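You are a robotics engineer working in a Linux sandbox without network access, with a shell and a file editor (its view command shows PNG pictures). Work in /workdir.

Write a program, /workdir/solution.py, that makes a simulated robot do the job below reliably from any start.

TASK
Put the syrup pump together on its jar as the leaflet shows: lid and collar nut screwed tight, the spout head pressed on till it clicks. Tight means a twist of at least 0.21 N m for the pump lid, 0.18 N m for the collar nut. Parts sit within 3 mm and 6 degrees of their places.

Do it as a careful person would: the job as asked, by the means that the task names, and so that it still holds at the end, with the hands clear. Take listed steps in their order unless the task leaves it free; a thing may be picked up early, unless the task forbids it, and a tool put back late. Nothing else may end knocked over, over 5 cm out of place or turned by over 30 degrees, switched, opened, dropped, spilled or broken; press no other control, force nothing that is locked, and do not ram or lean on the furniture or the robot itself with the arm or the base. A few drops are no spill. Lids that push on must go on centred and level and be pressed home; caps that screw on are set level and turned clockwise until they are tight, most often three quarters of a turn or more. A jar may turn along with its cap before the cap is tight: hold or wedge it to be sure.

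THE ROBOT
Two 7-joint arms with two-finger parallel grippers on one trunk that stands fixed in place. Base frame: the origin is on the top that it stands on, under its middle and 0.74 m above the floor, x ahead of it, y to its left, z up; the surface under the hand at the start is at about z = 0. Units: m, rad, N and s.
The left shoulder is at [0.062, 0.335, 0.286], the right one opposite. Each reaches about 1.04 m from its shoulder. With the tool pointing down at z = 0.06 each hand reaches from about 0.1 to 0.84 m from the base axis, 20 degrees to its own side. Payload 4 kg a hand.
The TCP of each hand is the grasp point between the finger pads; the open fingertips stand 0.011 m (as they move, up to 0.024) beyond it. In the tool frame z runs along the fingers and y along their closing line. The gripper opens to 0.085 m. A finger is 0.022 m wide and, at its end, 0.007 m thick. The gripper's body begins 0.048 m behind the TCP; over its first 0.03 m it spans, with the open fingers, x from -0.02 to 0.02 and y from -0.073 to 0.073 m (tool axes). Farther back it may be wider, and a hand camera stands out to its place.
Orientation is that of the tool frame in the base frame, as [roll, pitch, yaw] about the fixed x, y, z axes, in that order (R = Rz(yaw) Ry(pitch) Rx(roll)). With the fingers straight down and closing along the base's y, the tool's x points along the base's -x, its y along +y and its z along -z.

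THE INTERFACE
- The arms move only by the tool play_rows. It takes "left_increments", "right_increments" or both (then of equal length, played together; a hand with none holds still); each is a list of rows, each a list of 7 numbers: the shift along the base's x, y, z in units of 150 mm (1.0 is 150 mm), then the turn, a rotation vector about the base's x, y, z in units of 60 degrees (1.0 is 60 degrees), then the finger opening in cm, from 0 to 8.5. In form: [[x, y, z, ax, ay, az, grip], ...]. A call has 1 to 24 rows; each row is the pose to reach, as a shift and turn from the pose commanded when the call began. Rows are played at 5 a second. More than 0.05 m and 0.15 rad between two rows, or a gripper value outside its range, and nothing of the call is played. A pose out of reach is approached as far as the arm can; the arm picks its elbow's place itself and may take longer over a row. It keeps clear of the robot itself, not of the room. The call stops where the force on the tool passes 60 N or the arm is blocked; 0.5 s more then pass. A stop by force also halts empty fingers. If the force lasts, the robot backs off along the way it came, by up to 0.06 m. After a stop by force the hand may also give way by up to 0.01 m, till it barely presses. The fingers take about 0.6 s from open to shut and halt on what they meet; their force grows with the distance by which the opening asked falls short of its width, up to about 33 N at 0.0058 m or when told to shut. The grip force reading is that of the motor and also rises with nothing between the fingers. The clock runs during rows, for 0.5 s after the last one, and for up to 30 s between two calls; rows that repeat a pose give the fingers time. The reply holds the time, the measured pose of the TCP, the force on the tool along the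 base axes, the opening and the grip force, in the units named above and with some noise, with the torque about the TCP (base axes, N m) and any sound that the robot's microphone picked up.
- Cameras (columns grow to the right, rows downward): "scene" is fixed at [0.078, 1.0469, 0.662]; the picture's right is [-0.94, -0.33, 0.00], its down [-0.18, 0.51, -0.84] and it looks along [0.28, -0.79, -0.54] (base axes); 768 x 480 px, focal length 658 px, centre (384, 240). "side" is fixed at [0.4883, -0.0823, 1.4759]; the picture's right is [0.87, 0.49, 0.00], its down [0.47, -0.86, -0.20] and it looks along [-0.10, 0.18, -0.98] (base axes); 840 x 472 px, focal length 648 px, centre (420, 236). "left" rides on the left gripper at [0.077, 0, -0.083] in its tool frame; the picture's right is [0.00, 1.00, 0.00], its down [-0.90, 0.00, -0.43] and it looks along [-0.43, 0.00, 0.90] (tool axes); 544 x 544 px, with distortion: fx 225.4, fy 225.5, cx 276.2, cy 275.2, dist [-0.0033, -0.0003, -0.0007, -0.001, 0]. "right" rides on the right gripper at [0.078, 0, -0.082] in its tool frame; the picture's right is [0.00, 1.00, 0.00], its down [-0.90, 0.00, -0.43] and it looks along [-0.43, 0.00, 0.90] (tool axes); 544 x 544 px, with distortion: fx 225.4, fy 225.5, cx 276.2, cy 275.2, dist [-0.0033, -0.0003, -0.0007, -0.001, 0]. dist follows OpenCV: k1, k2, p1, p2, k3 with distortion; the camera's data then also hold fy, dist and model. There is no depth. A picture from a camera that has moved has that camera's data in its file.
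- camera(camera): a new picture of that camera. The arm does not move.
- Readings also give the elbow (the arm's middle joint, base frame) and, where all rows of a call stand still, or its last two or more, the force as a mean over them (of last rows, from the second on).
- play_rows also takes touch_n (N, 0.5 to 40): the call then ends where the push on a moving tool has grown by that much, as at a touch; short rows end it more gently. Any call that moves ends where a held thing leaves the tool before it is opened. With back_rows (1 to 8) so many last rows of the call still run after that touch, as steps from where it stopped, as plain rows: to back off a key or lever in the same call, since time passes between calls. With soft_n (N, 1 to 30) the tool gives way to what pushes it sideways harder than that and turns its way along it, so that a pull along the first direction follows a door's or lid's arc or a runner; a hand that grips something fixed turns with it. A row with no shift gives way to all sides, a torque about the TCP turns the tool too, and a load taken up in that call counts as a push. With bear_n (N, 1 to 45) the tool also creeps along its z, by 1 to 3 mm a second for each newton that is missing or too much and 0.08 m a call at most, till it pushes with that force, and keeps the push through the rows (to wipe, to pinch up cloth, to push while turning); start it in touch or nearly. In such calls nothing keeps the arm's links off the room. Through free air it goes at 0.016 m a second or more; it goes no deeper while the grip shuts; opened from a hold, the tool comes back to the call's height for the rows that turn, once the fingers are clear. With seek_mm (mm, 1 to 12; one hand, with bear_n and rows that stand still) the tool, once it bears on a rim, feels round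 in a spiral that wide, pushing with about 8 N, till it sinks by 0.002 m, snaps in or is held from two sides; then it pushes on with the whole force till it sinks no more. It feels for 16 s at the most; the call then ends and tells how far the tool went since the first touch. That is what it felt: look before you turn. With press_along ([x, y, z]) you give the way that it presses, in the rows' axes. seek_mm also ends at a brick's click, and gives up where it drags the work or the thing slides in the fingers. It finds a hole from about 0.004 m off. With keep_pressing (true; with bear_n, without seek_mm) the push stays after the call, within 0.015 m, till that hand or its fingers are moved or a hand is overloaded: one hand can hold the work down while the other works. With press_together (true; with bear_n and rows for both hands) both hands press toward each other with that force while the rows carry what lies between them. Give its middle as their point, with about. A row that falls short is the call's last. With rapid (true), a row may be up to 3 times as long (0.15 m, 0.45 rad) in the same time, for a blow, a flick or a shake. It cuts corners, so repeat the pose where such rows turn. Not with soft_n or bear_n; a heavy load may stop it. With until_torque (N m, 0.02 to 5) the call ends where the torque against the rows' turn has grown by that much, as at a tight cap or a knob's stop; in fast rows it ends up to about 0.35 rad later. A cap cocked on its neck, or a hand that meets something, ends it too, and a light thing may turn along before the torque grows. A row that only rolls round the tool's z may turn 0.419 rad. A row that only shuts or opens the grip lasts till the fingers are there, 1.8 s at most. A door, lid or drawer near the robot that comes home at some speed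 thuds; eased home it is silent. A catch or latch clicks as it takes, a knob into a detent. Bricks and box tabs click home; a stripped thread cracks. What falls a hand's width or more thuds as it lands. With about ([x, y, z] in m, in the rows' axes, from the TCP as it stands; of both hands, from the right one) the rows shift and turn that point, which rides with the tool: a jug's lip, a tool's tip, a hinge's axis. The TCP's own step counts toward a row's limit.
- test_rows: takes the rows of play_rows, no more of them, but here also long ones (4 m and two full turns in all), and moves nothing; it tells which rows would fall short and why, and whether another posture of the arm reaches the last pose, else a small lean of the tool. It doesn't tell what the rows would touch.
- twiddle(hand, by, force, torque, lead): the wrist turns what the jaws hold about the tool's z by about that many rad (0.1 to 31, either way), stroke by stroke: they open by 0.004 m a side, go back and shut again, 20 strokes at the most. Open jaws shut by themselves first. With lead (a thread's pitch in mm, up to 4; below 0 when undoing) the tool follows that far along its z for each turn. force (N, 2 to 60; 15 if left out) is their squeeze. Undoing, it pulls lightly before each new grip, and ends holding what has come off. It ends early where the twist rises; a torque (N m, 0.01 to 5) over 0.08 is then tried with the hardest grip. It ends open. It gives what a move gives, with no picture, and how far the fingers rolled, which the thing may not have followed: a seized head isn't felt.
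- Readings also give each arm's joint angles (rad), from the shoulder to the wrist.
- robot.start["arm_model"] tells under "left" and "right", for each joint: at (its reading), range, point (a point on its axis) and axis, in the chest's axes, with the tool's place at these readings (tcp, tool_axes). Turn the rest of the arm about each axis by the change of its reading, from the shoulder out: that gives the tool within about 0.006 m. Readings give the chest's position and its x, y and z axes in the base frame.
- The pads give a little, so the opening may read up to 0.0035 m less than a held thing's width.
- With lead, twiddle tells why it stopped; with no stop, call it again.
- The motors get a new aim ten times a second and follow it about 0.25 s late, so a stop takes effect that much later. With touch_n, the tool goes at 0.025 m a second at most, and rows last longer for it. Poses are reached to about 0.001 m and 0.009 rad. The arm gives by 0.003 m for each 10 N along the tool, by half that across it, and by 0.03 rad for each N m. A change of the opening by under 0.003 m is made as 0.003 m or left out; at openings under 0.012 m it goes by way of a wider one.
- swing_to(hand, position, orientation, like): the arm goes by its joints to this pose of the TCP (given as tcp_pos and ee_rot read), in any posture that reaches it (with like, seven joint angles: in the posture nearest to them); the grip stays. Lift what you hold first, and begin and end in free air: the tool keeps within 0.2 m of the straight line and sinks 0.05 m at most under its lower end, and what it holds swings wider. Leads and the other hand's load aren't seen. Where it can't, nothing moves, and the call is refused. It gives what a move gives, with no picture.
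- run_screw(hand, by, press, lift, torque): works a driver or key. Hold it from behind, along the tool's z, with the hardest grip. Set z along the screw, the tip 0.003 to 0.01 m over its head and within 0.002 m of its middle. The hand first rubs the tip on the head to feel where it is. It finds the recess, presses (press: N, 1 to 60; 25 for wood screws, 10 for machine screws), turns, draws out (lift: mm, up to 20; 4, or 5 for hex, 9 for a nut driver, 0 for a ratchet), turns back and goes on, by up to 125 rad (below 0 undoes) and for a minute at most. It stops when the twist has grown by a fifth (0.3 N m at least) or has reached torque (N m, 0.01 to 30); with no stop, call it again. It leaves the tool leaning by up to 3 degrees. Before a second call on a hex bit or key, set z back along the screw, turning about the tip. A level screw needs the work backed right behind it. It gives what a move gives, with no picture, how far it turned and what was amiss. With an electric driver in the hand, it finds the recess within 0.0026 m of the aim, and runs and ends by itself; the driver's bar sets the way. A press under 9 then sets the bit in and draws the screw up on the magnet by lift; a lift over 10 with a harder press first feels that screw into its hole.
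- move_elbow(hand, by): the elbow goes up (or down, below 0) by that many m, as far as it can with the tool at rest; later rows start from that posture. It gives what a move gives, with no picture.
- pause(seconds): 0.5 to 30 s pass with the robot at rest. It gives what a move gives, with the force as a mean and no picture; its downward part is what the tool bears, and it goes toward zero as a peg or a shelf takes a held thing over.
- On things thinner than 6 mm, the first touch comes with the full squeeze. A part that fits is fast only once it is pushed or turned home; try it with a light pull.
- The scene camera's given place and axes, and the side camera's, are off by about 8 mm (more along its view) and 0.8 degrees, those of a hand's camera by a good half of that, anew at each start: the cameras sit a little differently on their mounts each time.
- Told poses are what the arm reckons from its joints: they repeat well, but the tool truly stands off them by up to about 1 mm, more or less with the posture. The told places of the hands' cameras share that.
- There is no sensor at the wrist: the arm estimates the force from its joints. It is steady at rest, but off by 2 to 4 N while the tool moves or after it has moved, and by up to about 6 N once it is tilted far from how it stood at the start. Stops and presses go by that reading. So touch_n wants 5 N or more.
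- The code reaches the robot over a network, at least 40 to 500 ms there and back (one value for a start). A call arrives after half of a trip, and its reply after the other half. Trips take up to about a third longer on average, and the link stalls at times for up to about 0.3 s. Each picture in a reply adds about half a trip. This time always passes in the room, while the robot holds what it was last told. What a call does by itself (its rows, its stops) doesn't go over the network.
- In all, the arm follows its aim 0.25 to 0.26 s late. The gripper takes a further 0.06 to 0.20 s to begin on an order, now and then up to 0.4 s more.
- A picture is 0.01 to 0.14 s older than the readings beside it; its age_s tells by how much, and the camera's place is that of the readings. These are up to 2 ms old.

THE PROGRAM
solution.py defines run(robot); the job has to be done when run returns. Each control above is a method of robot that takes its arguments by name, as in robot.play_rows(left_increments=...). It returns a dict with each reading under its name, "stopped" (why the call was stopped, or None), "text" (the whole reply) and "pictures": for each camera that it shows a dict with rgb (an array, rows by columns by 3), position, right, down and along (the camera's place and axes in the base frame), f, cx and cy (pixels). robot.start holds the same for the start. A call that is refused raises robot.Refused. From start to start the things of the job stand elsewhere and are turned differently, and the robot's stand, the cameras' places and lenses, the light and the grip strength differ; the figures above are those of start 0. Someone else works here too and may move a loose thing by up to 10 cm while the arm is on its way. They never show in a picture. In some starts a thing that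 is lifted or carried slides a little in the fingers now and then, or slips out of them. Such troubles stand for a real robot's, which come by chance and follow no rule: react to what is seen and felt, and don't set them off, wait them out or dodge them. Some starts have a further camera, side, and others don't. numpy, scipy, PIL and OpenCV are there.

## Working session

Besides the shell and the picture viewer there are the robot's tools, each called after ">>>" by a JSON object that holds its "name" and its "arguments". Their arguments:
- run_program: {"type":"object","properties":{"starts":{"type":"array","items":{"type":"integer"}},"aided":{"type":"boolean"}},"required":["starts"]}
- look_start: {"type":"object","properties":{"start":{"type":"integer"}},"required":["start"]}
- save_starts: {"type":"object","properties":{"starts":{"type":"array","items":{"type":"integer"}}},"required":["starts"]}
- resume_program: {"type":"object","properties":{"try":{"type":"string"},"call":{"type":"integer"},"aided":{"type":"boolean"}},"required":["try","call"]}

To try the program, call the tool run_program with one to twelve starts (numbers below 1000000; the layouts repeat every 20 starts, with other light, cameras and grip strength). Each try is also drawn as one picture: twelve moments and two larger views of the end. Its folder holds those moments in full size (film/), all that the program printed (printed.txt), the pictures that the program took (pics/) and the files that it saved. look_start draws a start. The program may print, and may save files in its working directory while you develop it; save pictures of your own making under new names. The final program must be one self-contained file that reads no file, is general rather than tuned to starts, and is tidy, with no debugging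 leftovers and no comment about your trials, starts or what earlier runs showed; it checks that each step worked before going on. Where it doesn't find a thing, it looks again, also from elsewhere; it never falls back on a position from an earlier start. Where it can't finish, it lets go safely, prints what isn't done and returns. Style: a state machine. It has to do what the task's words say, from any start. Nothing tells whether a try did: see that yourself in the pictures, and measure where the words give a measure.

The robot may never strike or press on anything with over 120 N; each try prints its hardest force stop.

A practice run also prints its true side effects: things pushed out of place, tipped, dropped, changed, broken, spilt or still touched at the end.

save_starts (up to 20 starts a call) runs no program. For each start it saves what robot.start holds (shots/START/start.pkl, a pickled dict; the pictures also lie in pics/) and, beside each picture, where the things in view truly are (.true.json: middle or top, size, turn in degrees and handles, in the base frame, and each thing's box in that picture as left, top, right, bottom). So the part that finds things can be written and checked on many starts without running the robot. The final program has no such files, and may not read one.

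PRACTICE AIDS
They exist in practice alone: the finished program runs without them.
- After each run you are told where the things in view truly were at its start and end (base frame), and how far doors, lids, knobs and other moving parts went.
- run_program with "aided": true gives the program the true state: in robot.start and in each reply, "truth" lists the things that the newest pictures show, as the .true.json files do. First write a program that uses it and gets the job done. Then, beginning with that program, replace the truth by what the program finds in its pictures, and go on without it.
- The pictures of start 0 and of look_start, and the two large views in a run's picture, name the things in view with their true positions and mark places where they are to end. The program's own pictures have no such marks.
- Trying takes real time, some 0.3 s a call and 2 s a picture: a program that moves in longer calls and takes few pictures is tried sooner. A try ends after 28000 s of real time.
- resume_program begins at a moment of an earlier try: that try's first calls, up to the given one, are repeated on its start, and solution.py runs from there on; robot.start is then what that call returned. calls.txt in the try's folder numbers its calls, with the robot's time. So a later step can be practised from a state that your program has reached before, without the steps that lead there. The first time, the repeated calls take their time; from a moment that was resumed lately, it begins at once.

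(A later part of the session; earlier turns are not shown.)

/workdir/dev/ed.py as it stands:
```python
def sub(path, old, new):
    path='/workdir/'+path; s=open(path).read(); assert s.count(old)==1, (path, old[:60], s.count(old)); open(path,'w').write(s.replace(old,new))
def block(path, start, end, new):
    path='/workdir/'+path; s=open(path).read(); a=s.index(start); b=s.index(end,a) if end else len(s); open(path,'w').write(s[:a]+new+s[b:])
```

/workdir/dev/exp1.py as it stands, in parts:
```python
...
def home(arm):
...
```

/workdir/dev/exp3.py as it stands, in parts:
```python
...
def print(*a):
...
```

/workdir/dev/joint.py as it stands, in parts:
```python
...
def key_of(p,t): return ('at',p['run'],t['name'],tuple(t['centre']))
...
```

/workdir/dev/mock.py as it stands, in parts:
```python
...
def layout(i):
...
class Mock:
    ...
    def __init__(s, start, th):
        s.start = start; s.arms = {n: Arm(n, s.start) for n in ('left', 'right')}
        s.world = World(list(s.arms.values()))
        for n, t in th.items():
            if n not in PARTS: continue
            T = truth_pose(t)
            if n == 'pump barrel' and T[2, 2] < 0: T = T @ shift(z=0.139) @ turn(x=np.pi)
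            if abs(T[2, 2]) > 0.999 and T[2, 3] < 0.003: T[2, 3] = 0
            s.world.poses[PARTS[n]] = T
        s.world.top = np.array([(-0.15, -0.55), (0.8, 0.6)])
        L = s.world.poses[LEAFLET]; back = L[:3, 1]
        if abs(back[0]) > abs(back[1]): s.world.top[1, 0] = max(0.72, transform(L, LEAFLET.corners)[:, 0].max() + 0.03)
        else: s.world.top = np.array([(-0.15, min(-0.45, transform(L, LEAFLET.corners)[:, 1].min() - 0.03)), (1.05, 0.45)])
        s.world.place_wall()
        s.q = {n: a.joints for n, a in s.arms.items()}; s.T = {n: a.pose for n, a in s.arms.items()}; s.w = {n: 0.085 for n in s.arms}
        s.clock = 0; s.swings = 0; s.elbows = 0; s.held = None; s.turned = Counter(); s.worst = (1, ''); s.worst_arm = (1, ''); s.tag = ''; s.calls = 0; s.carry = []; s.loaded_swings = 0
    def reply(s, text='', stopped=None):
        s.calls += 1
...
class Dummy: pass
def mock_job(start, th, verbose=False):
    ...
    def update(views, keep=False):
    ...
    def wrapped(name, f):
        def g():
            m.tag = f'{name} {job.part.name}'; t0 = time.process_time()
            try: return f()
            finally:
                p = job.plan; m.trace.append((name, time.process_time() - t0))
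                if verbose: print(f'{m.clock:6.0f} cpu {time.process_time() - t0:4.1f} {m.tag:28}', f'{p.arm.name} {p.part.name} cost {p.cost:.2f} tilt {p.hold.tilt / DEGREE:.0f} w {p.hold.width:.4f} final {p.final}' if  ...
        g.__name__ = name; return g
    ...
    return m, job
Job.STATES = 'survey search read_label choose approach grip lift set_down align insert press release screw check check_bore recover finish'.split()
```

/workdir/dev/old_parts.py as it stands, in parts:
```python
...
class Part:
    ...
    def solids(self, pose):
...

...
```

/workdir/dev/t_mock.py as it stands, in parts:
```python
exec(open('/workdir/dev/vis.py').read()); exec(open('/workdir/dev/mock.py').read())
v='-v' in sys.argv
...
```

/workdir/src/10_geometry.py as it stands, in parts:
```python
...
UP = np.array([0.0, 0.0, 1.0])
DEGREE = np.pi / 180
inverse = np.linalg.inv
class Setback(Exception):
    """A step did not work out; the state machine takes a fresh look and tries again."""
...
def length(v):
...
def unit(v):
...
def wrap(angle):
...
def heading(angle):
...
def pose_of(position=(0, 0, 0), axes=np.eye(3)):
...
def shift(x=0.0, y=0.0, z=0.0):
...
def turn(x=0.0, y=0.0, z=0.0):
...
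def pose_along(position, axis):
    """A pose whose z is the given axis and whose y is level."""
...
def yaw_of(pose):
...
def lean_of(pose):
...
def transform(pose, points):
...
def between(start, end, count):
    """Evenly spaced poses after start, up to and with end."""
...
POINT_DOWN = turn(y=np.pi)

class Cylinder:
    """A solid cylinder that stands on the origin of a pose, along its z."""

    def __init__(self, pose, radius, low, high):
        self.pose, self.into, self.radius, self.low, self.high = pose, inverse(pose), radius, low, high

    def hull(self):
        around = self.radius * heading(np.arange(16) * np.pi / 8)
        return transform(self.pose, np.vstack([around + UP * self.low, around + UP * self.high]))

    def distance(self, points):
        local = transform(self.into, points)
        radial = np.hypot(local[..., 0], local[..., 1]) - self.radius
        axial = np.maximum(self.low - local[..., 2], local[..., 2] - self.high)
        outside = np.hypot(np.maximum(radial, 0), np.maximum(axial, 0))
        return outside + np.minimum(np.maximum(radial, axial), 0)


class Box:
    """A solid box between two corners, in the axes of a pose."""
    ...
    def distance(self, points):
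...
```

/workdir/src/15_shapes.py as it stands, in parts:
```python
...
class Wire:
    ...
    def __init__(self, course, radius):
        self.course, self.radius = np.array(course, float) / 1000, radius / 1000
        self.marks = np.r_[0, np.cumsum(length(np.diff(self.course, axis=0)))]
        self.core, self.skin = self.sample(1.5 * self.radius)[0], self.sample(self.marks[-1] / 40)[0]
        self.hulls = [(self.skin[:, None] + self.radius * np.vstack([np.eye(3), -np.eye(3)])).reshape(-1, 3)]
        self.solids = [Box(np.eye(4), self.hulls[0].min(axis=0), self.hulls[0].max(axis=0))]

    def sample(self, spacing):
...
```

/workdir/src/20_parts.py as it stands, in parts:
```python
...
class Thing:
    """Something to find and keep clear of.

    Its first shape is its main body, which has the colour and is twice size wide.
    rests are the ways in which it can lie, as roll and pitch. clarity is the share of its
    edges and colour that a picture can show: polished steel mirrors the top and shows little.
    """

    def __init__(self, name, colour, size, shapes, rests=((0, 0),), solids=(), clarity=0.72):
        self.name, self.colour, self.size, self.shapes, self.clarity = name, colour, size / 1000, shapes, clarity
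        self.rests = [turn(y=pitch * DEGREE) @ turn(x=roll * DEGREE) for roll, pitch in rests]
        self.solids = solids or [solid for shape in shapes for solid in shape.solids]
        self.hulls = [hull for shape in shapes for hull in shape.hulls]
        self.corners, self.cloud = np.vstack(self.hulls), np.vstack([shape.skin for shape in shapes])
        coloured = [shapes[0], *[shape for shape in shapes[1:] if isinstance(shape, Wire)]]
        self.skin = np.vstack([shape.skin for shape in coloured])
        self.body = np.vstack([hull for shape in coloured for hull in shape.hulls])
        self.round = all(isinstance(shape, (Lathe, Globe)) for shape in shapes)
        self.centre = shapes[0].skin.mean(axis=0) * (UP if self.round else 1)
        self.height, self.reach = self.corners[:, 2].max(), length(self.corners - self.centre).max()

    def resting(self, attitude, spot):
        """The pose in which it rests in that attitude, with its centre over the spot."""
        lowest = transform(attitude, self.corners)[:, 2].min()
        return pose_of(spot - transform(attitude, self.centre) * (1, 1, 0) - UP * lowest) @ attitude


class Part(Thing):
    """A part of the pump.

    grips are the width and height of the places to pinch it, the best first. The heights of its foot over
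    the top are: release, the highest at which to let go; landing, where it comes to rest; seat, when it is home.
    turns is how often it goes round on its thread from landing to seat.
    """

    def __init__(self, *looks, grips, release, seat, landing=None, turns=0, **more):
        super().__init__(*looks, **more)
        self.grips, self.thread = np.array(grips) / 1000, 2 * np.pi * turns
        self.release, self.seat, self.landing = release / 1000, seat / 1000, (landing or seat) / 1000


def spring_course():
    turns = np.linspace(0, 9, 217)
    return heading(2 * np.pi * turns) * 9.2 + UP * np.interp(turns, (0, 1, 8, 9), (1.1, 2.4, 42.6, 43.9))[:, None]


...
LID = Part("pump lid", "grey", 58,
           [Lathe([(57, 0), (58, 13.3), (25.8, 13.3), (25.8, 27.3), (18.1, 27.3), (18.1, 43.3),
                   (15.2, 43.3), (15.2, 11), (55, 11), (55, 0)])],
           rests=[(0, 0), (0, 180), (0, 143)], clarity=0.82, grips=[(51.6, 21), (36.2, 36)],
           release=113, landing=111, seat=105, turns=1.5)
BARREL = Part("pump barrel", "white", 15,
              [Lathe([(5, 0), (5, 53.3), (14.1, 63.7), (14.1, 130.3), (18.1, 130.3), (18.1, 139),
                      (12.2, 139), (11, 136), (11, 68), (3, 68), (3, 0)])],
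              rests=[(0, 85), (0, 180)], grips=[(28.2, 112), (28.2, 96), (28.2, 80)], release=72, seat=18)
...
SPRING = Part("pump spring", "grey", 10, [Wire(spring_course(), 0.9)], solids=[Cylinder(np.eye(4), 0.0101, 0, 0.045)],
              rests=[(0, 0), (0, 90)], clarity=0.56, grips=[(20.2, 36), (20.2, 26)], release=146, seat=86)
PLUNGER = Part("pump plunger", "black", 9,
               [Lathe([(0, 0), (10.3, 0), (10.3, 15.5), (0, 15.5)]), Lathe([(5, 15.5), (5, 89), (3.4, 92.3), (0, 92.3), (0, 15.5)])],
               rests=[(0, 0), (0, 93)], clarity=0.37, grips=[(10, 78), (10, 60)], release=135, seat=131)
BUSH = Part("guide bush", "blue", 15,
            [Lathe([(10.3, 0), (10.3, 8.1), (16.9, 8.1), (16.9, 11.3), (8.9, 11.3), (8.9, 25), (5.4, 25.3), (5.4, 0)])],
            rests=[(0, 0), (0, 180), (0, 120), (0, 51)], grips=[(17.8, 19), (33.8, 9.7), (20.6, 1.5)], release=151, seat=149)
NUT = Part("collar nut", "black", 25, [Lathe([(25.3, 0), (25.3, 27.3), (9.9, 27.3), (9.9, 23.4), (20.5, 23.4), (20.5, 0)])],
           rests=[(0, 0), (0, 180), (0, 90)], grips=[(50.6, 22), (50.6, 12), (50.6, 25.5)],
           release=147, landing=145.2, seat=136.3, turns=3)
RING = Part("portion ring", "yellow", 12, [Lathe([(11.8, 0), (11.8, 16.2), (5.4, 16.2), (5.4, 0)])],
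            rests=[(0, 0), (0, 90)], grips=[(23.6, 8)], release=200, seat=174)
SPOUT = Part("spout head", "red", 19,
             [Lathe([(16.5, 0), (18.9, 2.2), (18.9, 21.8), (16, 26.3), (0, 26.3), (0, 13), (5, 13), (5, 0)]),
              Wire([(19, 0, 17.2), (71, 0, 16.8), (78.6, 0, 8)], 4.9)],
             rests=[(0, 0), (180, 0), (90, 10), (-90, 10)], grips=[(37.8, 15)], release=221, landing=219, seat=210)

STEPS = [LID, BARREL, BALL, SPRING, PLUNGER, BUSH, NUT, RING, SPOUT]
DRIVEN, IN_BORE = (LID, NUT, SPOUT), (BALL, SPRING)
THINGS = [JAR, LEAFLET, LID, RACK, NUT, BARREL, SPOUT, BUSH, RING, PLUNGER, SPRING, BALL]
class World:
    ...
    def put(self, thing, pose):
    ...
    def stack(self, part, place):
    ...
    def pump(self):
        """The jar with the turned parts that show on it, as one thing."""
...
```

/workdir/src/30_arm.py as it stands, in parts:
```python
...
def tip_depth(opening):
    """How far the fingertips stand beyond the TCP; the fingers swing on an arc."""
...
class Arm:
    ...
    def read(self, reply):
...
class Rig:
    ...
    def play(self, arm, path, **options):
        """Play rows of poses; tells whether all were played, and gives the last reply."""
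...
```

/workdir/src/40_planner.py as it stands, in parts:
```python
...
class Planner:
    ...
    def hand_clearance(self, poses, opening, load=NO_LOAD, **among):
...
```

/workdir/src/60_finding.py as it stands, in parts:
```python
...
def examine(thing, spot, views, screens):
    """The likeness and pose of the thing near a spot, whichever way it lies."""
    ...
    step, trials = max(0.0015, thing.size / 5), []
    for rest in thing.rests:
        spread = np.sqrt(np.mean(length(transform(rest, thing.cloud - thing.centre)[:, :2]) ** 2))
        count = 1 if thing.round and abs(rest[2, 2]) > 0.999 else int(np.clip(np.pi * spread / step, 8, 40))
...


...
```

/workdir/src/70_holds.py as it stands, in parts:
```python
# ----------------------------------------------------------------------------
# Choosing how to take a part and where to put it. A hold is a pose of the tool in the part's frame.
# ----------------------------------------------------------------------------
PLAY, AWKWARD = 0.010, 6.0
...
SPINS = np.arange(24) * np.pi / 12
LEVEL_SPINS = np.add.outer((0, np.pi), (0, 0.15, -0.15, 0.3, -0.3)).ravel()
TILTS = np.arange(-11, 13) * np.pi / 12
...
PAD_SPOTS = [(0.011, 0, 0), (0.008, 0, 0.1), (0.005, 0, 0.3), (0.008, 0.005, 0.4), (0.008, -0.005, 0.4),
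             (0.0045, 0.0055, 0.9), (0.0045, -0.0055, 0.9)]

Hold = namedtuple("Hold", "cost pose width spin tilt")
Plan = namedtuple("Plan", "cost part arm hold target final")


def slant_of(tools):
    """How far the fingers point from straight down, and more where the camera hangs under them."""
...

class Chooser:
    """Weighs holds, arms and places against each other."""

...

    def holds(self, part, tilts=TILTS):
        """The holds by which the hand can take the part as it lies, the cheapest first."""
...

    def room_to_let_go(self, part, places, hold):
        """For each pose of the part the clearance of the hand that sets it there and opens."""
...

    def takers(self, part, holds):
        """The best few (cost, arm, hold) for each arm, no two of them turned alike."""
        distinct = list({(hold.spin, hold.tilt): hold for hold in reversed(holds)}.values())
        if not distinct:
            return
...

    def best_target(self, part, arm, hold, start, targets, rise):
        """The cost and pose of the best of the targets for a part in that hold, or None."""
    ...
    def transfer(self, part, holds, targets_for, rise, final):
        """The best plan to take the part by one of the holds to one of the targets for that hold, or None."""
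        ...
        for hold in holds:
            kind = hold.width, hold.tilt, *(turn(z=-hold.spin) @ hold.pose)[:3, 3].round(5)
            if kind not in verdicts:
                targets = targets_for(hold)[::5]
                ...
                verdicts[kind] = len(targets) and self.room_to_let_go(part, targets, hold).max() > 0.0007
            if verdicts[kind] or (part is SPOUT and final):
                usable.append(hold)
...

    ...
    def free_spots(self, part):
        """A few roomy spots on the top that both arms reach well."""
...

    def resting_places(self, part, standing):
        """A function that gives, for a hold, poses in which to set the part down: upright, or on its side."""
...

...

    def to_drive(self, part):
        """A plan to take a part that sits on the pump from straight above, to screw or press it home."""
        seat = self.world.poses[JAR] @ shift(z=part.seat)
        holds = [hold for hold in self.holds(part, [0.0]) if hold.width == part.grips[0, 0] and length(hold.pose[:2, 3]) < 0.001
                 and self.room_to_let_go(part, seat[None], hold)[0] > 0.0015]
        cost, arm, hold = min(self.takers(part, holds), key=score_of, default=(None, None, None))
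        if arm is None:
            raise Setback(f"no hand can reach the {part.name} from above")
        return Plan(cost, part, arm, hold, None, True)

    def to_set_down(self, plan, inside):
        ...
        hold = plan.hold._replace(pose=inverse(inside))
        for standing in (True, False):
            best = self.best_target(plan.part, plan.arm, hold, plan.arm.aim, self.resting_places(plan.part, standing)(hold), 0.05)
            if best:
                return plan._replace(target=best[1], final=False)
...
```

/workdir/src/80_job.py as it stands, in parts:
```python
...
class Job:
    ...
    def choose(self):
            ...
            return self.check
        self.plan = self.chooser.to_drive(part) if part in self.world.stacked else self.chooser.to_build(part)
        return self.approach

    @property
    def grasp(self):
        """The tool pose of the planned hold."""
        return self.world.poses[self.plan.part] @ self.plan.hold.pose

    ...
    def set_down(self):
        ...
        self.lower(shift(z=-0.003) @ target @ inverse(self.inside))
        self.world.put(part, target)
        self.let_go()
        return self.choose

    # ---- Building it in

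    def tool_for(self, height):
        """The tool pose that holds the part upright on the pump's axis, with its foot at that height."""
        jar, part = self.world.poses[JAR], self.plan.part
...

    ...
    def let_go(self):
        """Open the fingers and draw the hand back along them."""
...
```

```bash
cd /workdir && export OMP_NUM_THREADS=1 && python3 - <<'EOF'
exec(open('/workdir/dev/ed.py').read())
block('src/10_geometry.py', "class Cylinder:", "    def hull", '''class Cylinder:
    """A cylinder, solid unless it has a bore, that stands on the origin of a pose, along its z."""

    def __init__(self, pose, radius, low, high, bore=-np.inf):
        self.pose, self.into = pose, inverse(pose)
        self.radius, self.low, self.high, self.bore = radius, low, high, bore

''')
sub('src/10_geometry.py', """        radial = np.hypot(local[..., 0], local[..., 1]) - self.radius
""", """        radius = np.hypot(local[..., 0], local[..., 1])
        radial = np.maximum(radius - self.radius, self.bore - radius)
""")
sub('src/15_shapes.py', """        self.solids = [Box(np.eye(4), self.hulls[0].min(axis=0), self.hulls[0].max(axis=0))]
""", """        self.solids = [Cylinder(pose_along(start, run), self.radius, 0, length(run))
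                       for start, run in zip(self.course, np.diff(self.course, axis=0))]
""")
block('src/20_parts.py', "class Part(Thing):", "def spring_course", '''class Grip:
    """A place to pinch: so wide, at that height on the z of a frame in the part, and so far aside from it."""

    def __init__(self, width, height, aside=0, frame=np.eye(4)):
        self.width, self.aside, self.frame = width / 1000, aside / 1000, frame @ shift(z=height / 1000)


class Part(Thing):
    """A part of the pump.

    grips are the places to pinch it on its axis, the best first; odd_grips serve only to turn it over.
    From a lean of topple it still drops back onto its foot. The heights of its foot over the top are:
    release, the highest at which to let go; landing, where it comes to rest; seat, when it is home.
    turns is how often it goes round on its thread from landing to seat.
    """

    def __init__(self, *looks, grips, release, seat, landing=None, turns=0, odd_grips=(), topple=20, **more):
        super().__init__(*looks, **more)
        self.grips, self.odd_grips = [Grip(*grip) for grip in grips], [Grip(*grip) for grip in odd_grips]
        self.release, self.seat, self.landing = release / 1000, seat / 1000, (landing or seat) / 1000
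        self.thread, self.topple = 2 * np.pi * turns, topple * DEGREE


''')
sub('src/20_parts.py', """           rests=[(0, 0), (0, 180), (0, 143)], clarity=0.82, grips=[(51.6, 21), (36.2, 36)],
           release=113, landing=111, seat=105, turns=1.5)
""", """           rests=[(0, pitch) for pitch in (0, 180, 143, 12, 30, 55, 80, 115)], clarity=0.82,
           grips=[(51.6, 21), (36.2, 36)], odd_grips=[(2.5, height, aside) for height in (4, 0) for aside in (56.2, -56.2)],
           topple=60, release=113, landing=111, seat=105, turns=1.5)
LID.solids[:1] = Cylinder(np.eye(4), 0.0575, 0, 0.011, bore=0.055), Cylinder(np.eye(4), 0.058, 0.011, 0.0133)
""")
sub('src/20_parts.py', """             rests=[(0, 0), (180, 0), (90, 10), (-90, 10)], grips=[(37.8, 15)], release=221, landing=219, seat=210)
""", """             rests=[(0, 0), (180, 0), (90, 10), (-90, 10)], grips=[(37.8, 15)],
             odd_grips=[(9.8, along, 0, shift(z=0.017) @ turn(y=np.pi / 2)) for along in (36, 48)],
             topple=30, release=221, landing=219, seat=210)
""")

sub('src/70_holds.py', "(0, 0.15, -0.15, 0.3, -0.3)).ravel()", "0.15 * np.arange(-3, 4)).ravel()")
sub('src/70_holds.py', '''Hold = namedtuple("Hold", "cost pose width spin tilt")
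Plan = namedtuple("Plan", "cost part arm hold target final")
''', '''Hold = namedtuple("Hold", "cost pose width spin")
Plan = namedtuple("Plan", "cost part arm hold target final")
''')
block('src/70_holds.py', "    def holds(self", "    def room_to_let_go", '''    def holds(self, part, grips, tilts=TILTS):
        """The holds by which the hand can take the part as it lies, the cheapest first."""
        pose, clearance, holds = self.world.poses[part], self.planner.hand_clearance, []
        for rank, grip in enumerate(grips):
            width, upward = grip.width, (pose @ grip.frame)[2, :3]
            spins = SPINS if abs(upward[2]) > 0.9 else np.arctan2(upward[1], upward[0]) + LEVEL_SPINS
            spun = np.array([grip.frame @ turn(z=spin) @ shift(y=grip.aside) for spin in spins])
            tilted = np.array([POINT_DOWN @ turn(y=tilt) for tilt in tilts])
            on_pads = np.array([shift(aside, 0, depth - tip_depth(width)) for depth, aside, _ in PAD_SPOTS])
            poses = (spun[:, None, None] @ tilted[:, None] @ on_pads).reshape(-1, 4, 4)
            spin, _, spot = np.unravel_index(np.arange(len(poses)), (len(spins), len(tilts), len(PAD_SPOTS)))
            tools = pose @ poses
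            good = np.flatnonzero(tools[:, 2, 2] < -0.1)
            for opening, back in [(width + 0.003, 0), *[(width + PLAY, back) for back in (0, 0.012, 0.028, 0.05)]]:
                good = good[clearance(tools[good] @ shift(z=-back), opening, skip=[part] * (opening < 0.006)) > 0.0007]
            good = good[clearance(shift(z=0.02) @ tools[good], width, skip=[part]) > 0.0007]
            room = clearance(tools[good], width + PLAY, skip=[part, *self.world.stacked], top=False)
            costs = (0.4 * rank + np.array(PAD_SPOTS)[spot[good], 2] + 80 * np.maximum(0, 0.012 - room)
                     + slant_of(tools[good]) ** 2 + 4 * np.abs(tools[good, 2, 1]) * (len(spins) < len(SPINS)))
            on_axis = grip.frame[2, 2] > 0.99
            holds += [Hold(cost, poses[i], width, spins[spin[i]] * on_axis) for cost, i in zip(costs, good)]
        return sorted(holds, key=score_of)

''')
sub('src/70_holds.py', "{(hold.spin, hold.tilt): hold for hold in reversed(holds)}", "{key_of(hold.pose[:3, :3]): hold for hold in reversed(holds)}")
sub('src/70_holds.py', """            kind = hold.width, hold.tilt, *(turn(z=-hold.spin) @ hold.pose)[:3, 3].round(5)
""", """            kind = key_of(turn(z=-hold.spin) @ hold.pose)
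""")
sub('src/70_holds.py', '''class Chooser:''', '''def key_of(array):
    return tuple(array.round(4).ravel())


class Chooser:''')
block('src/70_holds.py', "    def resting_places", "    def to_drive", '''    def resting_places(self, part, standing, lean=0.0):
        """A function that gives, for a hold, poses in which to set the part down, upright or on its side.

        With a lean it is tipped by that much, so as to raise the hand, and drops the rest of the way when let go.
        """
        attitudes = [rest for rest in part.rests if (rest[2, 2] > 0.99 if standing else abs(rest[2, 2]) < 0.7)]
        if part is not SPOUT and not standing:
            attitudes = [rest @ turn(z=flip) for rest in attitudes for flip in (0, np.pi)]
        spots = np.reshape([pose_of(spot) @ turn(z=yaw) for spot in self.free_spots(part) for yaw in SPINS[::2]], (-1, 4, 4))

        def places(hold):
            turned = [attitude @ turn(z=-hold.spin) for attitude in attitudes]
            tipped = [turn(*lean * unit(np.cross(UP, (attitude @ hold.pose)[:3, 2]))) @ attitude for attitude in turned]
            return np.concatenate([spots @ part.resting(attitude, np.zeros(3)) for attitude in tipped])
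        return places

    def staging(self, part, holds):
        """A plan to set the part down in the open, upright or else on its side, from where it is easier to take; or None."""
        odd = self.holds(part, part.odd_grips)
        options = [(holds + odd, True, share * part.topple) for share in (0, 0.5, 0.75, 1)]
        if part is not LID:
            options += [(odd if part is SPOUT else holds, False, share * part.topple) for share in (0, 0.5, 1)]
        plans = (self.transfer(part, holds, self.resting_places(part, *how), 0.05, False) for holds, *how in options)
        return next(filter(None, plans), None)

    def to_build(self, part):
        """A plan that builds the part in; else one that moves it, or a neighbour in its way, into the open."""
        holds, seats = self.holds(part, part.grips), self.seats(part)
        steepest = {SPOUT: 0.3, LID: 0.55, NUT: 0.55}.get(part, 1.7)
        plan = self.transfer(part, [hold for hold in holds if np.pi - lean_of(hold.pose) < steepest], lambda hold: seats,
                             self.world.pump().height + 0.03 - part.release, True)
        if plan and plan.cost > AWKWARD and part not in self.staged:
            staging = self.staging(part, holds)
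            plan = staging if staging and staging.cost < plan.cost - 2.5 else plan
        centre = transform(self.world.poses[part], part.centre)
        gaps = {other: length(transform(pose, other.cloud) - centre).min() for other, pose in self.world.poses.items()
                if other in STEPS and other not in (part, *self.world.stacked)}
        for other in [part, *sorted((other for other in gaps if gaps[other] < 0.09), key=gaps.get)]:
            plan = plan or self.staging(other, self.holds(other, other.grips))
        if plan and not plan.final:
            self.staged.add(plan.part)
        return plan

''')
block('src/70_holds.py', "        holds = [hold for hold in self.holds(part, [0.0])", "        cost, arm, hold = min", '''        holds = [hold for hold in self.holds(part, part.grips[:1], [0.0])
                 if length(hold.pose[:2, 3]) < 0.001 and self.room_to_let_go(part, seat[None], hold)[0] > 0.0015]
''')
sub('src/80_job.py', """        self.plan = self.chooser.to_drive(part) if part in self.world.stacked else self.chooser.to_build(part)
        return self.approach
""", """        plan = self.chooser.to_drive(part) if part in self.world.stacked else self.chooser.to_build(part)
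        if plan is None:
            self.eyes.misses.append((part, self.world.poses[part]))
            raise Setback(f"no hand can take the {part.name} as it lies")
        self.plan = plan
        return self.approach
""")
sub('src/70_holds.py', """        cost, arm, hold = min(self.takers(part, holds), key=score_of, default=(None, None, None))
        if arm is None:
            raise Setback(f"no hand can reach the {part.name} from above")
        return Plan(cost, part, arm, hold, None, True)
""", """        plans = [Plan(cost, part, arm, hold, None, True) for cost, arm, hold in self.takers(part, holds)]
        return min(plans, key=score_of, default=None)
""")
sub('src/70_holds.py', "to screw or press it home.\"\"\"", "to screw or press it home; or None.\"\"\"")
sub('src/80_job.py', """        self.world.put(part, target)
        self.let_go()
        return self.choose
""", """        self.world.put(part, target)
        self.let_go()
        if any(abs(rest[2, 2] - target[2, 2]) < 0.001 for rest in part.rests[:1 if part is LID else None]):
            return self.choose
        away = between(arm.aim, arm.aim @ shift(z=-0.09), 9)
        self.rig.play(arm, away[:1 + np.argmin(np.r_[self.planner.hand_clearance(away, arm.order, skip=[part])[1:] > 0.005, False])])
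        return self.survey
""")
sub('dev/wrap.py', "tilt {p.hold.tilt / DEGREE:.0f} w", "tilt {180 - lean_of(p.hold.pose) / DEGREE:.0f} to lean {-1 if p.target is None else lean_of(p.target) / DEGREE:.0f} w")
sub('dev/mock.py', "tilt {p.hold.tilt / DEGREE:.0f} w", "tilt {180 - lean_of(p.hold.pose) / DEGREE:.0f} to lean {-1 if p.target is None else lean_of(p.target) / DEGREE:.0f} w")
sub('dev/mock.py', """                s.held = None
""", """                else:
                    rests = part.rests[:3] if part is LID else part.rests
                    rest = rests[0] if part is LID and T[2, 2] > 0.3 else max(rests, key=lambda r: r[2, 2] * T[2, 2] + np.sqrt(abs((1 - r[2, 2] ** 2) * (1 - T[2, 2] ** 2))) if part is not SPOUT else r[2, :3] @ T[2, :3])
                    if abs(rest[2, 2] - T[2, 2]) > 0.02: W.poses[part] = part.resting(turn(z=yaw_of(T @ inverse(rest))) @ rest, transform(T, part.centre) * (1, 1, 0))
                s.held = None
""")
EOF
cat > dev/t_flip.py <<'EOF'
exec(open('/workdir/dev/vis.py').read()); exec(open('/workdir/dev/mock.py').read())
CASES = [(LID, 1), (LID, 2), (LID, 4), (LID, 5), (LID, 7), (SPOUT, 1), (SPOUT, 2), (NUT, 1), (NUT, 2), (BUSH, 1), (BUSH, 2), (BUSH, 3), (RING, 1), (SPRING, 1), (PLUNGER, 1), (BARREL, 1)]
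v = '-v' in sys.argv
for a in [int(a) for a in sys.argv[1:] if a.isdigit()]:
    for k, (part, r) in enumerate(CASES):
        m, job = mock_job(*layout(a), verbose=False); W = m.world; rng = np.random.default_rng(a * 100 + k)
        while True:
            spot = np.r_[rng.uniform((0.2, -0.35), (0.65, 0.45)), 0]
            T = part.resting(turn(z=rng.uniform(0, 6.3)) @ part.rests[r], spot)
            if W.distance(transform(T, part.cloud), [part], top=False).min() > 0.01: break
        W.poses[part] = T
        for p in STEPS[:STEPS.index(part)]:
            W.stack(p, shift(z=p.seat)); job.done.append(p); job.driven.add(p)
        job.eyes.update([]); job.world.stacked = dict(W.stacked); job.label_read = True
        steps = []; t0 = time.time(); state = job.choose
        try:
            for _ in range(40):
                state = state()
                if state.__name__ == 'approach':
                    p = job.plan; steps.append(f"{p.part.name.split()[-1]} w{1000*p.hold.width:.0f} tilt {180 - lean_of(p.hold.pose) / DEGREE:.0f}->{lean_of(p.target) / DEGREE:.0f} c{p.cost:.1f}" + ' FINAL' * p.final)
                    if p.final: break
        except Setback as e: steps.append('SETBACK ' + str(e))
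        print(a, part.name, round(lean_of(T) / DEGREE), spot[:2], f'cpu {time.time() - t0:.0f}', ' | '.join(steps), m.worst, flush=True)
EOF
(python3 dev/t_flip.py 0 > /tmp/m1.txt 2>&1 &  python3 dev/t_flip.py 5 > /tmp/m2.txt 2>&1; wait); cat /tmp/m1.txt /tmp/m2.txt | cut -c1-250
```

```text
0 pump lid 180 [ 0.49 -0.13] cpu 7 lid w2 tilt 120->45 c7.4 | lid w52 tilt 15->0 c1.6 FINAL (0.0028, 'grip pump lid')
0 pump lid 143 [0.43 0.41] cpu 6 lid w2 tilt 120->45 c5.4 | lid w52 tilt 0->0 c1.8 FINAL (0.0012, 'grip pump lid')
0 pump lid 30 [ 0.28 -0.31] cpu 1 lid w52 tilt 0->0 c2.4 FINAL (1, '')
0 pump lid 55 [ 0.46 -0.27] cpu 1 lid w52 tilt 15->0 c2.8 FINAL (1, '')
0 pump lid 115 [0.62 0.06] cpu 5 lid w2 tilt 120->45 c4.9 | lid w52 tilt 15->0 c1.6 FINAL (0.0012, 'grip pump lid')
0 spout head 180 [ 0.33 -0.31] cpu 16 head w10 tilt 150->116 c3.3 | head w10 tilt 73->15 c3.9 | head w38 tilt 0->0 c1.7 FINAL (0.0007, 'set_down spout head')
0 spout head 90 [ 0.44 -0.08] cpu 8 head w10 tilt 73->15 c4.0 | head w38 tilt 0->0 c1.7 FINAL (0.0013, 'set_down spout head')
0 collar nut 180 [0.48 0.37] cpu 10 nut w51 tilt 150->90 c3.6 | nut w51 tilt 75->10 c4.7 | nut w51 tilt 15->0 c1.5 FINAL (0.0013, 'grip collar nut')
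0 collar nut 90 [0.35 0.44] cpu 1 nut w51 tilt 30->0 c3.0 FINAL (1, '')
0 guide bush 180 [ 0.59 -0.12] cpu 26 bush w34 tilt 165->120 c3.2 | bush w34 tilt 120->120 c1.6 | bush w34 tilt 120->120 c1.5 | bush w34 tilt 120->120 c1.5 | bush w34 tilt 120->120 c1.5 | bush w34 tilt 120->120 c1.5 | bush w34 tilt 120->120 c1.5 | bu
0 guide bush 120 [ 0.63 -0.18] cpu 8 bush w34 tilt 135->120 c1.9 | bush w34 tilt 75->10 c5.8 | bush w18 tilt 0->0 c1.7 FINAL (0.002, 'grip guide bush')
0 guide bush 51 [0.26 0.05] cpu 1 bush w18 tilt 15->0 c2.3 FINAL (1, '')
0 portion ring 90 [0.31 0.41] cpu 1 ring w24 tilt 60->0 c2.8 FINAL (1, '')
0 pump spring 90 [0.59 0.33] cpu 0 SETBACK no hand can take the pump spring as it lies (1, '')
0 pump plunger 93 [ 0.57 -0.06] cpu 1 plunger w10 tilt 60->0 c4.3 FINAL (1, '')
Traceback (most recent call last):
  File "/workdir/dev/t_flip.py", line 18, in <module>
    state = state()
  File "<string>", line 121, in g
  File "/workdir/src/80_job.py", line 134, in choose
    plan = self.chooser.to_drive(part) if part in self.world.stacked else self.chooser.to_build(part)
                                                                          ~~~~~~~~~~~~~~~~~~~~~^^^^^^
  File "/workdir/src/70_holds.py", line 164, in to_build
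    plan = plan or self.staging(other, self.holds(other, other.grips))
                   ~~~~~~~~~~~~^^^^^^^^^^^^^^^^^^^^^^^^^^^^^^^^^^^^^^^
  File "/workdir/src/70_holds.py", line 149, in staging
    return next(filter(None, plans), None)
  File "/workdir/src/70_holds.py", line 148, in <genexpr>
    plans = (self.transfer(part, holds, self.resting_places(part, *how), 0.05, False) for holds, *how in options)
             ~~~~~~~~~~~~~^^^^^^^^^^^^^^^^^^^^^^^^^^^^^^^^^^^^^^^^^^^^^^^^^^^^^^^^^^^
  File "/workdir/src/70_holds.py", line 99, in transfer
    targets = targets_for(hold)[::5]
              ~~~~~~~~~~~^^^^^^
  File "/workdir/src/70_holds.py", line 139, in places
    return np.concatenate([spots @ part.resting(attitude, np.zeros(3)) for attitude in tipped])
           ~~~~~~~~~~~~~~^^^^^^^^^^^^^^^^^^^^^^^^^^^^^^^^^^^^^^^^^^^^^^^^^^^^^^^^^^^^^^^^^^^^^^
ValueError: need at least one array to concatenate
5 pump lid 180 [0.39 0.02] cpu 7 lid w2 tilt 120->45 c7.3 | lid w52 tilt 15->0 c3.1 FINAL (0.0028, 'grip pump lid')
5 pump lid 143 [ 0.52 -0.23] cpu 5 lid w52 tilt 75->30 c5.1 | lid w52 tilt 15->0 c3.1 FINAL (0.0012, 'grip pump lid')
5 pump lid 30 [ 0.39 -0.14] cpu 1 lid w52 tilt 15->0 c2.1 FINAL (1, '')
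5 pump lid 55 [ 0.39 -0.15] cpu 1 lid w52 tilt 30->0 c4.0 FINAL (1, '')
5 pump lid 115 [ 0.21 -0.33] cpu 3 lid w52 tilt 60->0 c7.9 | lid w52 tilt 15->0 c3.1 FINAL (0.0022, 'set_down pump lid')
5 spout head 180 [ 0.24 -0.09] cpu 14 head w10 tilt 150->116 c3.6 | head w10 tilt 73->15 c3.8 | head w38 tilt 0->0 c2.3 FINAL (0.0009, 'set_down spout head')
5 spout head 90 [0.35 0.09] cpu 3 head w38 tilt 45->0 c6.3 | head w38 tilt 0->0 c2.3 FINAL (0.0014, 'set_down spout head')
5 collar nut 180 [ 0.32 -0.16] cpu 4 nut w51 tilt 150->90 c3.3 | nut w51 tilt 30->0 c4.3 FINAL (0.0013, 'grip collar nut')
5 collar nut 90 [ 0.62 -0.01] cpu 1 nut w51 tilt 30->0 c3.7 FINAL (1, '')
5 guide bush 180 [ 0.25 -0.18] cpu 9 bush w34 tilt 150->120 c2.1 | bush w34 tilt 75->10 c7.6 | bush w18 tilt 15->0 c2.4 FINAL (0.0016, 'set_down guide bush')
5 guide bush 120 [ 0.39 -0.34] cpu 23 bush w34 tilt 105->120 c1.5 | bush w34 tilt 105->120 c1.5 | bush w34 tilt 105->120 c1.5 | bush w34 tilt 105->120 c1.5 | bush w34 tilt 105->120 c1.5 | bush w34 tilt 105->120 c1.5 | bush w34 tilt 105->120 c1.5 | bu
5 guide bush 51 [0.63 0.01] cpu 1 bush w18 tilt 45->0 c3.6 FINAL (1, '')
5 portion ring 90 [ 0.3  -0.19] cpu 1 ring w24 tilt 60->0 c3.9 FINAL (1, '')
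5 pump spring 90 [ 0.37 -0.14] cpu 1 spring w20 tilt 60->0 c3.9 FINAL (1, '')
5 pump plunger 93 [0.38 0.28] cpu 1 plunger w10 tilt 75->0 c3.8 FINAL (1, '')
Traceback (most recent call last):
  File "/workdir/dev/t_flip.py", line 18, in <module>
    state = state()
  File "<string>", line 121, in g
  File "/workdir/src/80_job.py", line 134, in choose
    plan = self.chooser.to_drive(part) if part in self.world.stacked else self.chooser.to_build(part)
                                                                          ~~~~~~~~~~~~~~~~~~~~~^^^^^^
  File "/workdir/src/70_holds.py", line 164, in to_build
    plan = plan or self.staging(other, self.holds(other, other.grips))
                   ~~~~~~~~~~~~^^^^^^^^^^^^^^^^^^^^^^^^^^^^^^^^^^^^^^^
  File "/workdir/src/70_holds.py", line 149, in staging
    return next(filter(None, plans), None)
  File "/workdir/src/70_holds.py", line 148, in <genexpr>
    plans = (self.transfer(part, holds, self.resting_places(part, *how), 0.05, False) for holds, *how in options)
             ~~~~~~~~~~~~~^^^^^^^^^^^^^^^^^^^^^^^^^^^^^^^^^^^^^^^^^^^^^^^^^^^^^^^^^^^
  File "/workdir/src/70_holds.py", line 99, in transfer
    targets = targets_for(hold)[::5]
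              ~~~~~~~~~~~^^^^^^
  File "/workdir/src/70_holds.py", line 139, in places
    return np.concatenate([spots @ part.resting(attitude, np.zeros(3)) for attitude in tipped])
           ~~~~~~~~~~~~~~^^^^^^^^^^^^^^^^^^^^^^^^^^^^^^^^^^^^^^^^^^^^^^^^^^^^^^^^^^^^^^^^^^^^^^
ValueError: need at least one array to concatenate
```

```bash
cd /workdir && export OMP_NUM_THREADS=1 && python3 - <<'EOF'
exec(open('/workdir/dev/ed.py').read())
block('src/20_parts.py', "    Its first shape is its main body", "        self.solids = solids or", '''    Its first shape is its main body, which has the colour and is twice size wide. rests are the ways in
    which it can lie, as roll and pitch, and leans the pitches at which it may lean on something. clarity is
    the share of its edges and colour that a picture can show: polished steel mirrors the top and shows little.
    """

    def __init__(self, name, colour, size, shapes, rests=((0, 0),), leans=(), solids=(), clarity=0.72):
        self.name, self.colour, self.size, self.shapes, self.clarity = name, colour, size / 1000, shapes, clarity
        self.rests = [turn(y=pitch * DEGREE) @ turn(x=roll * DEGREE) for roll, pitch in rests]
        self.leans = [turn(y=pitch * DEGREE) for pitch in leans]
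''')
sub('src/20_parts.py', """        return pose_of(spot - transform(attitude, self.centre) * (1, 1, 0) - UP * lowest) @ attitude
""", """        return pose_of(spot - transform(attitude, self.centre) * (1, 1, 0) - UP * lowest) @ attitude

    def stays(self, pose):
        \"\"\"Whether it keeps that attitude on the top when let go.\"\"\"
        return any(length((rest - pose)[2, 2 * self.round:3]) < 0.005 for rest in self.rests)
""")
sub('src/20_parts.py', "rests=[(0, pitch) for pitch in (0, 180, 143, 12, 30, 55, 80, 115)], clarity=0.82,", "rests=[(0, 0), (0, 143), (0, 180)], leans=(12, 30, 55, 80, 115), clarity=0.82,")
sub('src/20_parts.py', "rests=[(0, 0), (0, 180), (0, 120), (0, 51)]", "rests=[(0, 0), (0, 51), (0, 120), (0, 180)]")
sub('src/20_parts.py', "rests=[(0, 0), (0, 180), (0, 90)]", "rests=[(0, 0), (0, 90), (0, 180)]")
sub('src/20_parts.py', "rests=[(0, 0), (180, 0), (90, 10), (-90, 10)]", "rests=[(0, 0), (90, 10), (-90, 10), (180, 0)]")
sub('src/20_parts.py', "rests are the ways in\n    which it can lie, as roll and pitch, and", "rests are the ways in\n    which it can lie, as roll and pitch, the most upright first, and")
sub('src/60_finding.py', "    for rest in thing.rests:\n", "    for rest in thing.rests + thing.leans:\n")
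block('src/70_holds.py', "    def resting_places", "    def to_build", '''    def resting_places(self, part):
        """For each way to set the part down, the best first, a function that gives the poses for it in a given hold.

        Where the hand cannot set it flat, it is let go with a lean, and drops the rest of the way.
        """
        spots = np.reshape([pose_of(spot) @ turn(z=yaw) for spot in self.free_spots(part) for yaw in SPINS[::2]], (-1, 4, 4))
        for rest in [rest for rest in part.rests if rest[2, 2] > -0.7]:
            sides = [rest] if rest[2, 2] > 0.99 else [rest, rest @ turn(z=np.pi)]
            for lean in part.topple * np.array([0, 0.5, 0.75, 1]):
                attitudes = [turn(*lean * axis) @ side for side in sides for axis in heading(SPINS[::3 if lean else 24])]
                places = np.concatenate([spots @ part.resting(attitude, np.zeros(3)) for attitude in attitudes])
                yield lambda hold, places=places: places @ turn(z=-hold.spin)

    def staging(self, part):
        """A plan to set the part down in the open, from where it is easier to take; or None."""
        holds = self.holds(part, part.grips + part.odd_grips)
        return next(filter(None, (self.transfer(part, holds, places, 0.05, False) for places in self.resting_places(part))), None)

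''')
block('src/70_holds.py', "        holds, seats = self.holds(part, part.grips), self.seats(part)", "        centre = transform", '''        seats, steepest = self.seats(part), {SPOUT: 0.3, LID: 0.55, NUT: 0.55}.get(part, 1.7)
        plan = self.transfer(part, self.holds(part, part.grips, TILTS[np.abs(TILTS) < steepest]), lambda hold: seats,
                             self.world.pump().height + 0.03 - part.release, True)
        if plan and plan.cost > AWKWARD and part not in self.staged:
            staging = self.staging(part)
            plan = staging if staging and staging.cost < plan.cost - 2.5 else plan
''')
sub('src/70_holds.py', "plan = plan or self.staging(other, self.holds(other, other.grips))", "plan = plan or self.staging(other)")
sub('src/70_holds.py', "if verdicts[kind] or (part is SPOUT and final):", "if verdicts[kind]:")
sub('src/70_holds.py', """            on_axis = grip.frame[2, 2] > 0.99
            holds += [Hold(cost, poses[i], width, spins[spin[i]] * on_axis) for cost, i in zip(costs, good)]
""", """            holds += [Hold(cost, poses[i], width, 0.0 if part is SPOUT else spins[spin[i]]) for cost, i in zip(costs, good)]
""")
sub('src/70_holds.py', """        for standing in (True, False):
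            best = self.best_target(plan.part, plan.arm, hold, plan.arm.aim, self.resting_places(plan.part, standing)(hold), 0.05)
""", """        for places in self.resting_places(plan.part):
            best = self.best_target(plan.part, plan.arm, hold, plan.arm.aim, places(hold), 0.05)
""")
sub('src/70_holds.py', "A hold is a pose of the tool in the part's frame.", "A hold is a pose of the tool in the part's frame;\n# its spin is the turn about the part's axis that makes no difference to a round part.")
block('src/80_job.py', "        if any(abs(rest[2, 2] - target[2, 2])", "    # ---- Building it in", '''        if part.stays(target):
            return self.choose
        away = between(arm.aim, arm.aim @ shift(z=-0.09), 9)
        blocked = self.planner.hand_clearance(away, arm.order, skip=[part]) < 0.005
        self.rig.play(arm, away[:max(1, np.argmax(np.r_[blocked, True]))])
        return self.survey

''')
sub('dev/mock.py', "rests = part.rests[:3] if part is LID else part.rests", "rests = part.rests")
sub('dev/t_flip.py', "CASES = [(LID, 1), (LID, 2), (LID, 4), (LID, 5), (LID, 7), (SPOUT, 1), (SPOUT, 2), (NUT, 1)", "CASES = [(LID, 1), (LID, 2), (LID, 4), (LID, 5), (LID, 7), (SPOUT, 1), (SPOUT, 2), (SPOUT, 3), (NUT, 1)")
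sub('dev/t_flip.py', "part.rests[r]", "(part.rests + part.leans)[r]")
sub('dev/t_flip.py', "for _ in range(40):", "for _ in range(26):")
EOF
(python3 dev/t_flip.py 0 > /tmp/m1.txt 2>&1 &  python3 dev/t_flip.py 5 > /tmp/m2.txt 2>&1; wait); cat /tmp/m1.txt /tmp/m2.txt | cut -c1-250
```

```text
0 pump lid 143 [ 0.49 -0.13] cpu 5 lid w2 tilt 120->45 c6.1 | lid w52 tilt 15->0 c1.6 FINAL (0.0012, 'grip pump lid')
0 pump lid 180 [0.43 0.41] cpu 7 lid w2 tilt 120->45 c8.8 | lid w52 tilt 0->0 c1.8 FINAL (0.0028, 'grip pump lid')
0 pump lid 30 [ 0.28 -0.31] cpu 1 lid w52 tilt 0->0 c2.4 FINAL (1, '')
0 pump lid 55 [ 0.46 -0.27] cpu 1 lid w52 tilt 15->0 c2.8 FINAL (1, '')
0 pump lid 115 [0.62 0.06] cpu 6 lid w2 tilt 120->45 c5.7 | lid w52 tilt 15->0 c1.6 FINAL (0.0012, 'grip pump lid')
0 spout head 90 [ 0.33 -0.31] cpu 3 head w38 tilt 45->0 c5.0 | head w38 tilt 0->0 c1.7 FINAL (0.0014, 'set_down spout head')
0 spout head 90 [ 0.44 -0.08] cpu 4 head w38 tilt 45->0 c6.1 | head w38 tilt 0->0 c1.5 FINAL (0.0014, 'set_down spout head')
0 spout head 180 [0.48 0.37] cpu 15 head w38 tilt 150->90 c5.0 | head w10 tilt 81->23 c4.5 | head w38 tilt 0->0 c1.7 FINAL (-0.0005, 'set_down spout head')
0 collar nut 90 [0.35 0.44] cpu 0 nut w51 tilt 30->0 c3.0 FINAL (1, '')
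0 collar nut 180 [ 0.59 -0.12] cpu 3 nut w51 tilt 150->90 c3.8 | nut w51 tilt 30->0 c6.1 FINAL (0.0013, 'grip collar nut')
0 guide bush 51 [ 0.63 -0.18] cpu 1 bush w18 tilt 60->0 c3.9 FINAL (1, '')
0 guide bush 120 [0.26 0.05] cpu 6 bush w34 tilt 75->15 c5.7 | bush w18 tilt 0->0 c1.8 FINAL (0.0012, 'set_down guide bush')
0 guide bush 180 [0.31 0.41] cpu 8 bush w34 tilt 135->66 c5.9 | bush w18 tilt 45->0 c3.2 FINAL (0.0008, 'set_down guide bush')
0 portion ring 90 [0.59 0.33] cpu 0 SETBACK no hand can take the portion ring as it lies (1, '')
0 pump spring 90 [ 0.57 -0.06] cpu 1 spring w20 tilt 60->0 c3.6 FINAL (1, '')
0 pump plunger 93 [0.51 0.3 ] cpu 0 plunger w10 tilt 75->0 c4.0 FINAL (1, '')
0 pump barrel 180 [ 0.46 -0.01] cpu 4 barrel w28 tilt 135->85 c3.4 | barrel w28 tilt 60->0 c3.6 FINAL (0.0049, 'set_down pump barrel')
5 pump lid 143 [0.39 0.02] cpu 6 lid w2 tilt 120->45 c5.6 | lid w52 tilt 15->0 c3.1 FINAL (0.0012, 'grip pump lid')
5 pump lid 180 [0.53 0.02] cpu 6 lid w2 tilt 120->45 c9.4 | lid w52 tilt 15->0 c3.1 FINAL (0.0025, 'grip pump lid')
5 pump lid 30 [ 0.39 -0.14] cpu 1 lid w52 tilt 15->0 c2.1 FINAL (1, '')
5 pump lid 55 [ 0.39 -0.15] cpu 1 lid w52 tilt 30->0 c4.0 FINAL (1, '')
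5 pump lid 115 [ 0.21 -0.33] cpu 3 lid w52 tilt 60->0 c7.9 | lid w52 tilt 15->0 c3.1 FINAL (0.0022, 'set_down pump lid')
5 spout head 90 [ 0.24 -0.09] cpu 68 head w38 tilt 30->0 c8.0 | head w38 tilt 30->0 c12.0 | head w38 tilt 30->0 c16.0 | head w38 tilt 30->0 c20.0 | head w38 tilt 30->0 c24.0 | head w38 tilt 30->0 c28.0 | head w38 tilt 30->0 c32.0 | head w38 tilt 30->
5 spout head 90 [ 0.65 -0.18] cpu 8 head w10 tilt 73->15 c4.6 | head w38 tilt 0->0 c2.6 FINAL (0.0008, 'set_down spout head')
5 spout head 180 [ 0.32 -0.16] cpu 13 head w38 tilt 135->90 c3.4 | head w10 tilt 75->15 c4.1 | head w38 tilt 0->0 c2.4 FINAL (0.0008, 'set_down spout head')
5 collar nut 90 [ 0.62 -0.01] cpu 1 nut w51 tilt 30->0 c3.7 FINAL (1, '')
5 collar nut 180 [ 0.25 -0.18] cpu 3 nut w51 tilt 150->90 c3.2 | nut w51 tilt 30->0 c4.3 FINAL (0.0013, 'grip collar nut')
5 guide bush 51 [ 0.39 -0.34] cpu 1 bush w18 tilt 30->0 c3.8 FINAL (1, '')
5 guide bush 120 [0.63 0.01] cpu 3 bush w34 tilt 105->51 c3.8 | bush w18 tilt 15->0 c3.6 FINAL (0.0017, 'set_down guide bush')
5 guide bush 180 [ 0.3  -0.19] cpu 6 bush w34 tilt 135->66 c5.4 | bush w18 tilt 15->0 c3.5 FINAL (0.0008, 'set_down guide bush')
5 portion ring 90 [ 0.37 -0.14] cpu 1 ring w24 tilt 60->0 c3.6 FINAL (1, '')
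5 pump spring 90 [0.38 0.28] cpu 1 spring w20 tilt 75->0 c3.3 FINAL (1, '')
5 pump plunger 93 [ 0.5  -0.27] cpu 0 plunger w10 tilt 90->0 c5.6 FINAL (1, '')
5 pump barrel 180 [0.4  0.21] cpu 4 barrel w28 tilt 135->85 c3.6 | barrel w28 tilt 75->0 c4.6 FINAL (0.0049, 'set_down pump barrel')
```

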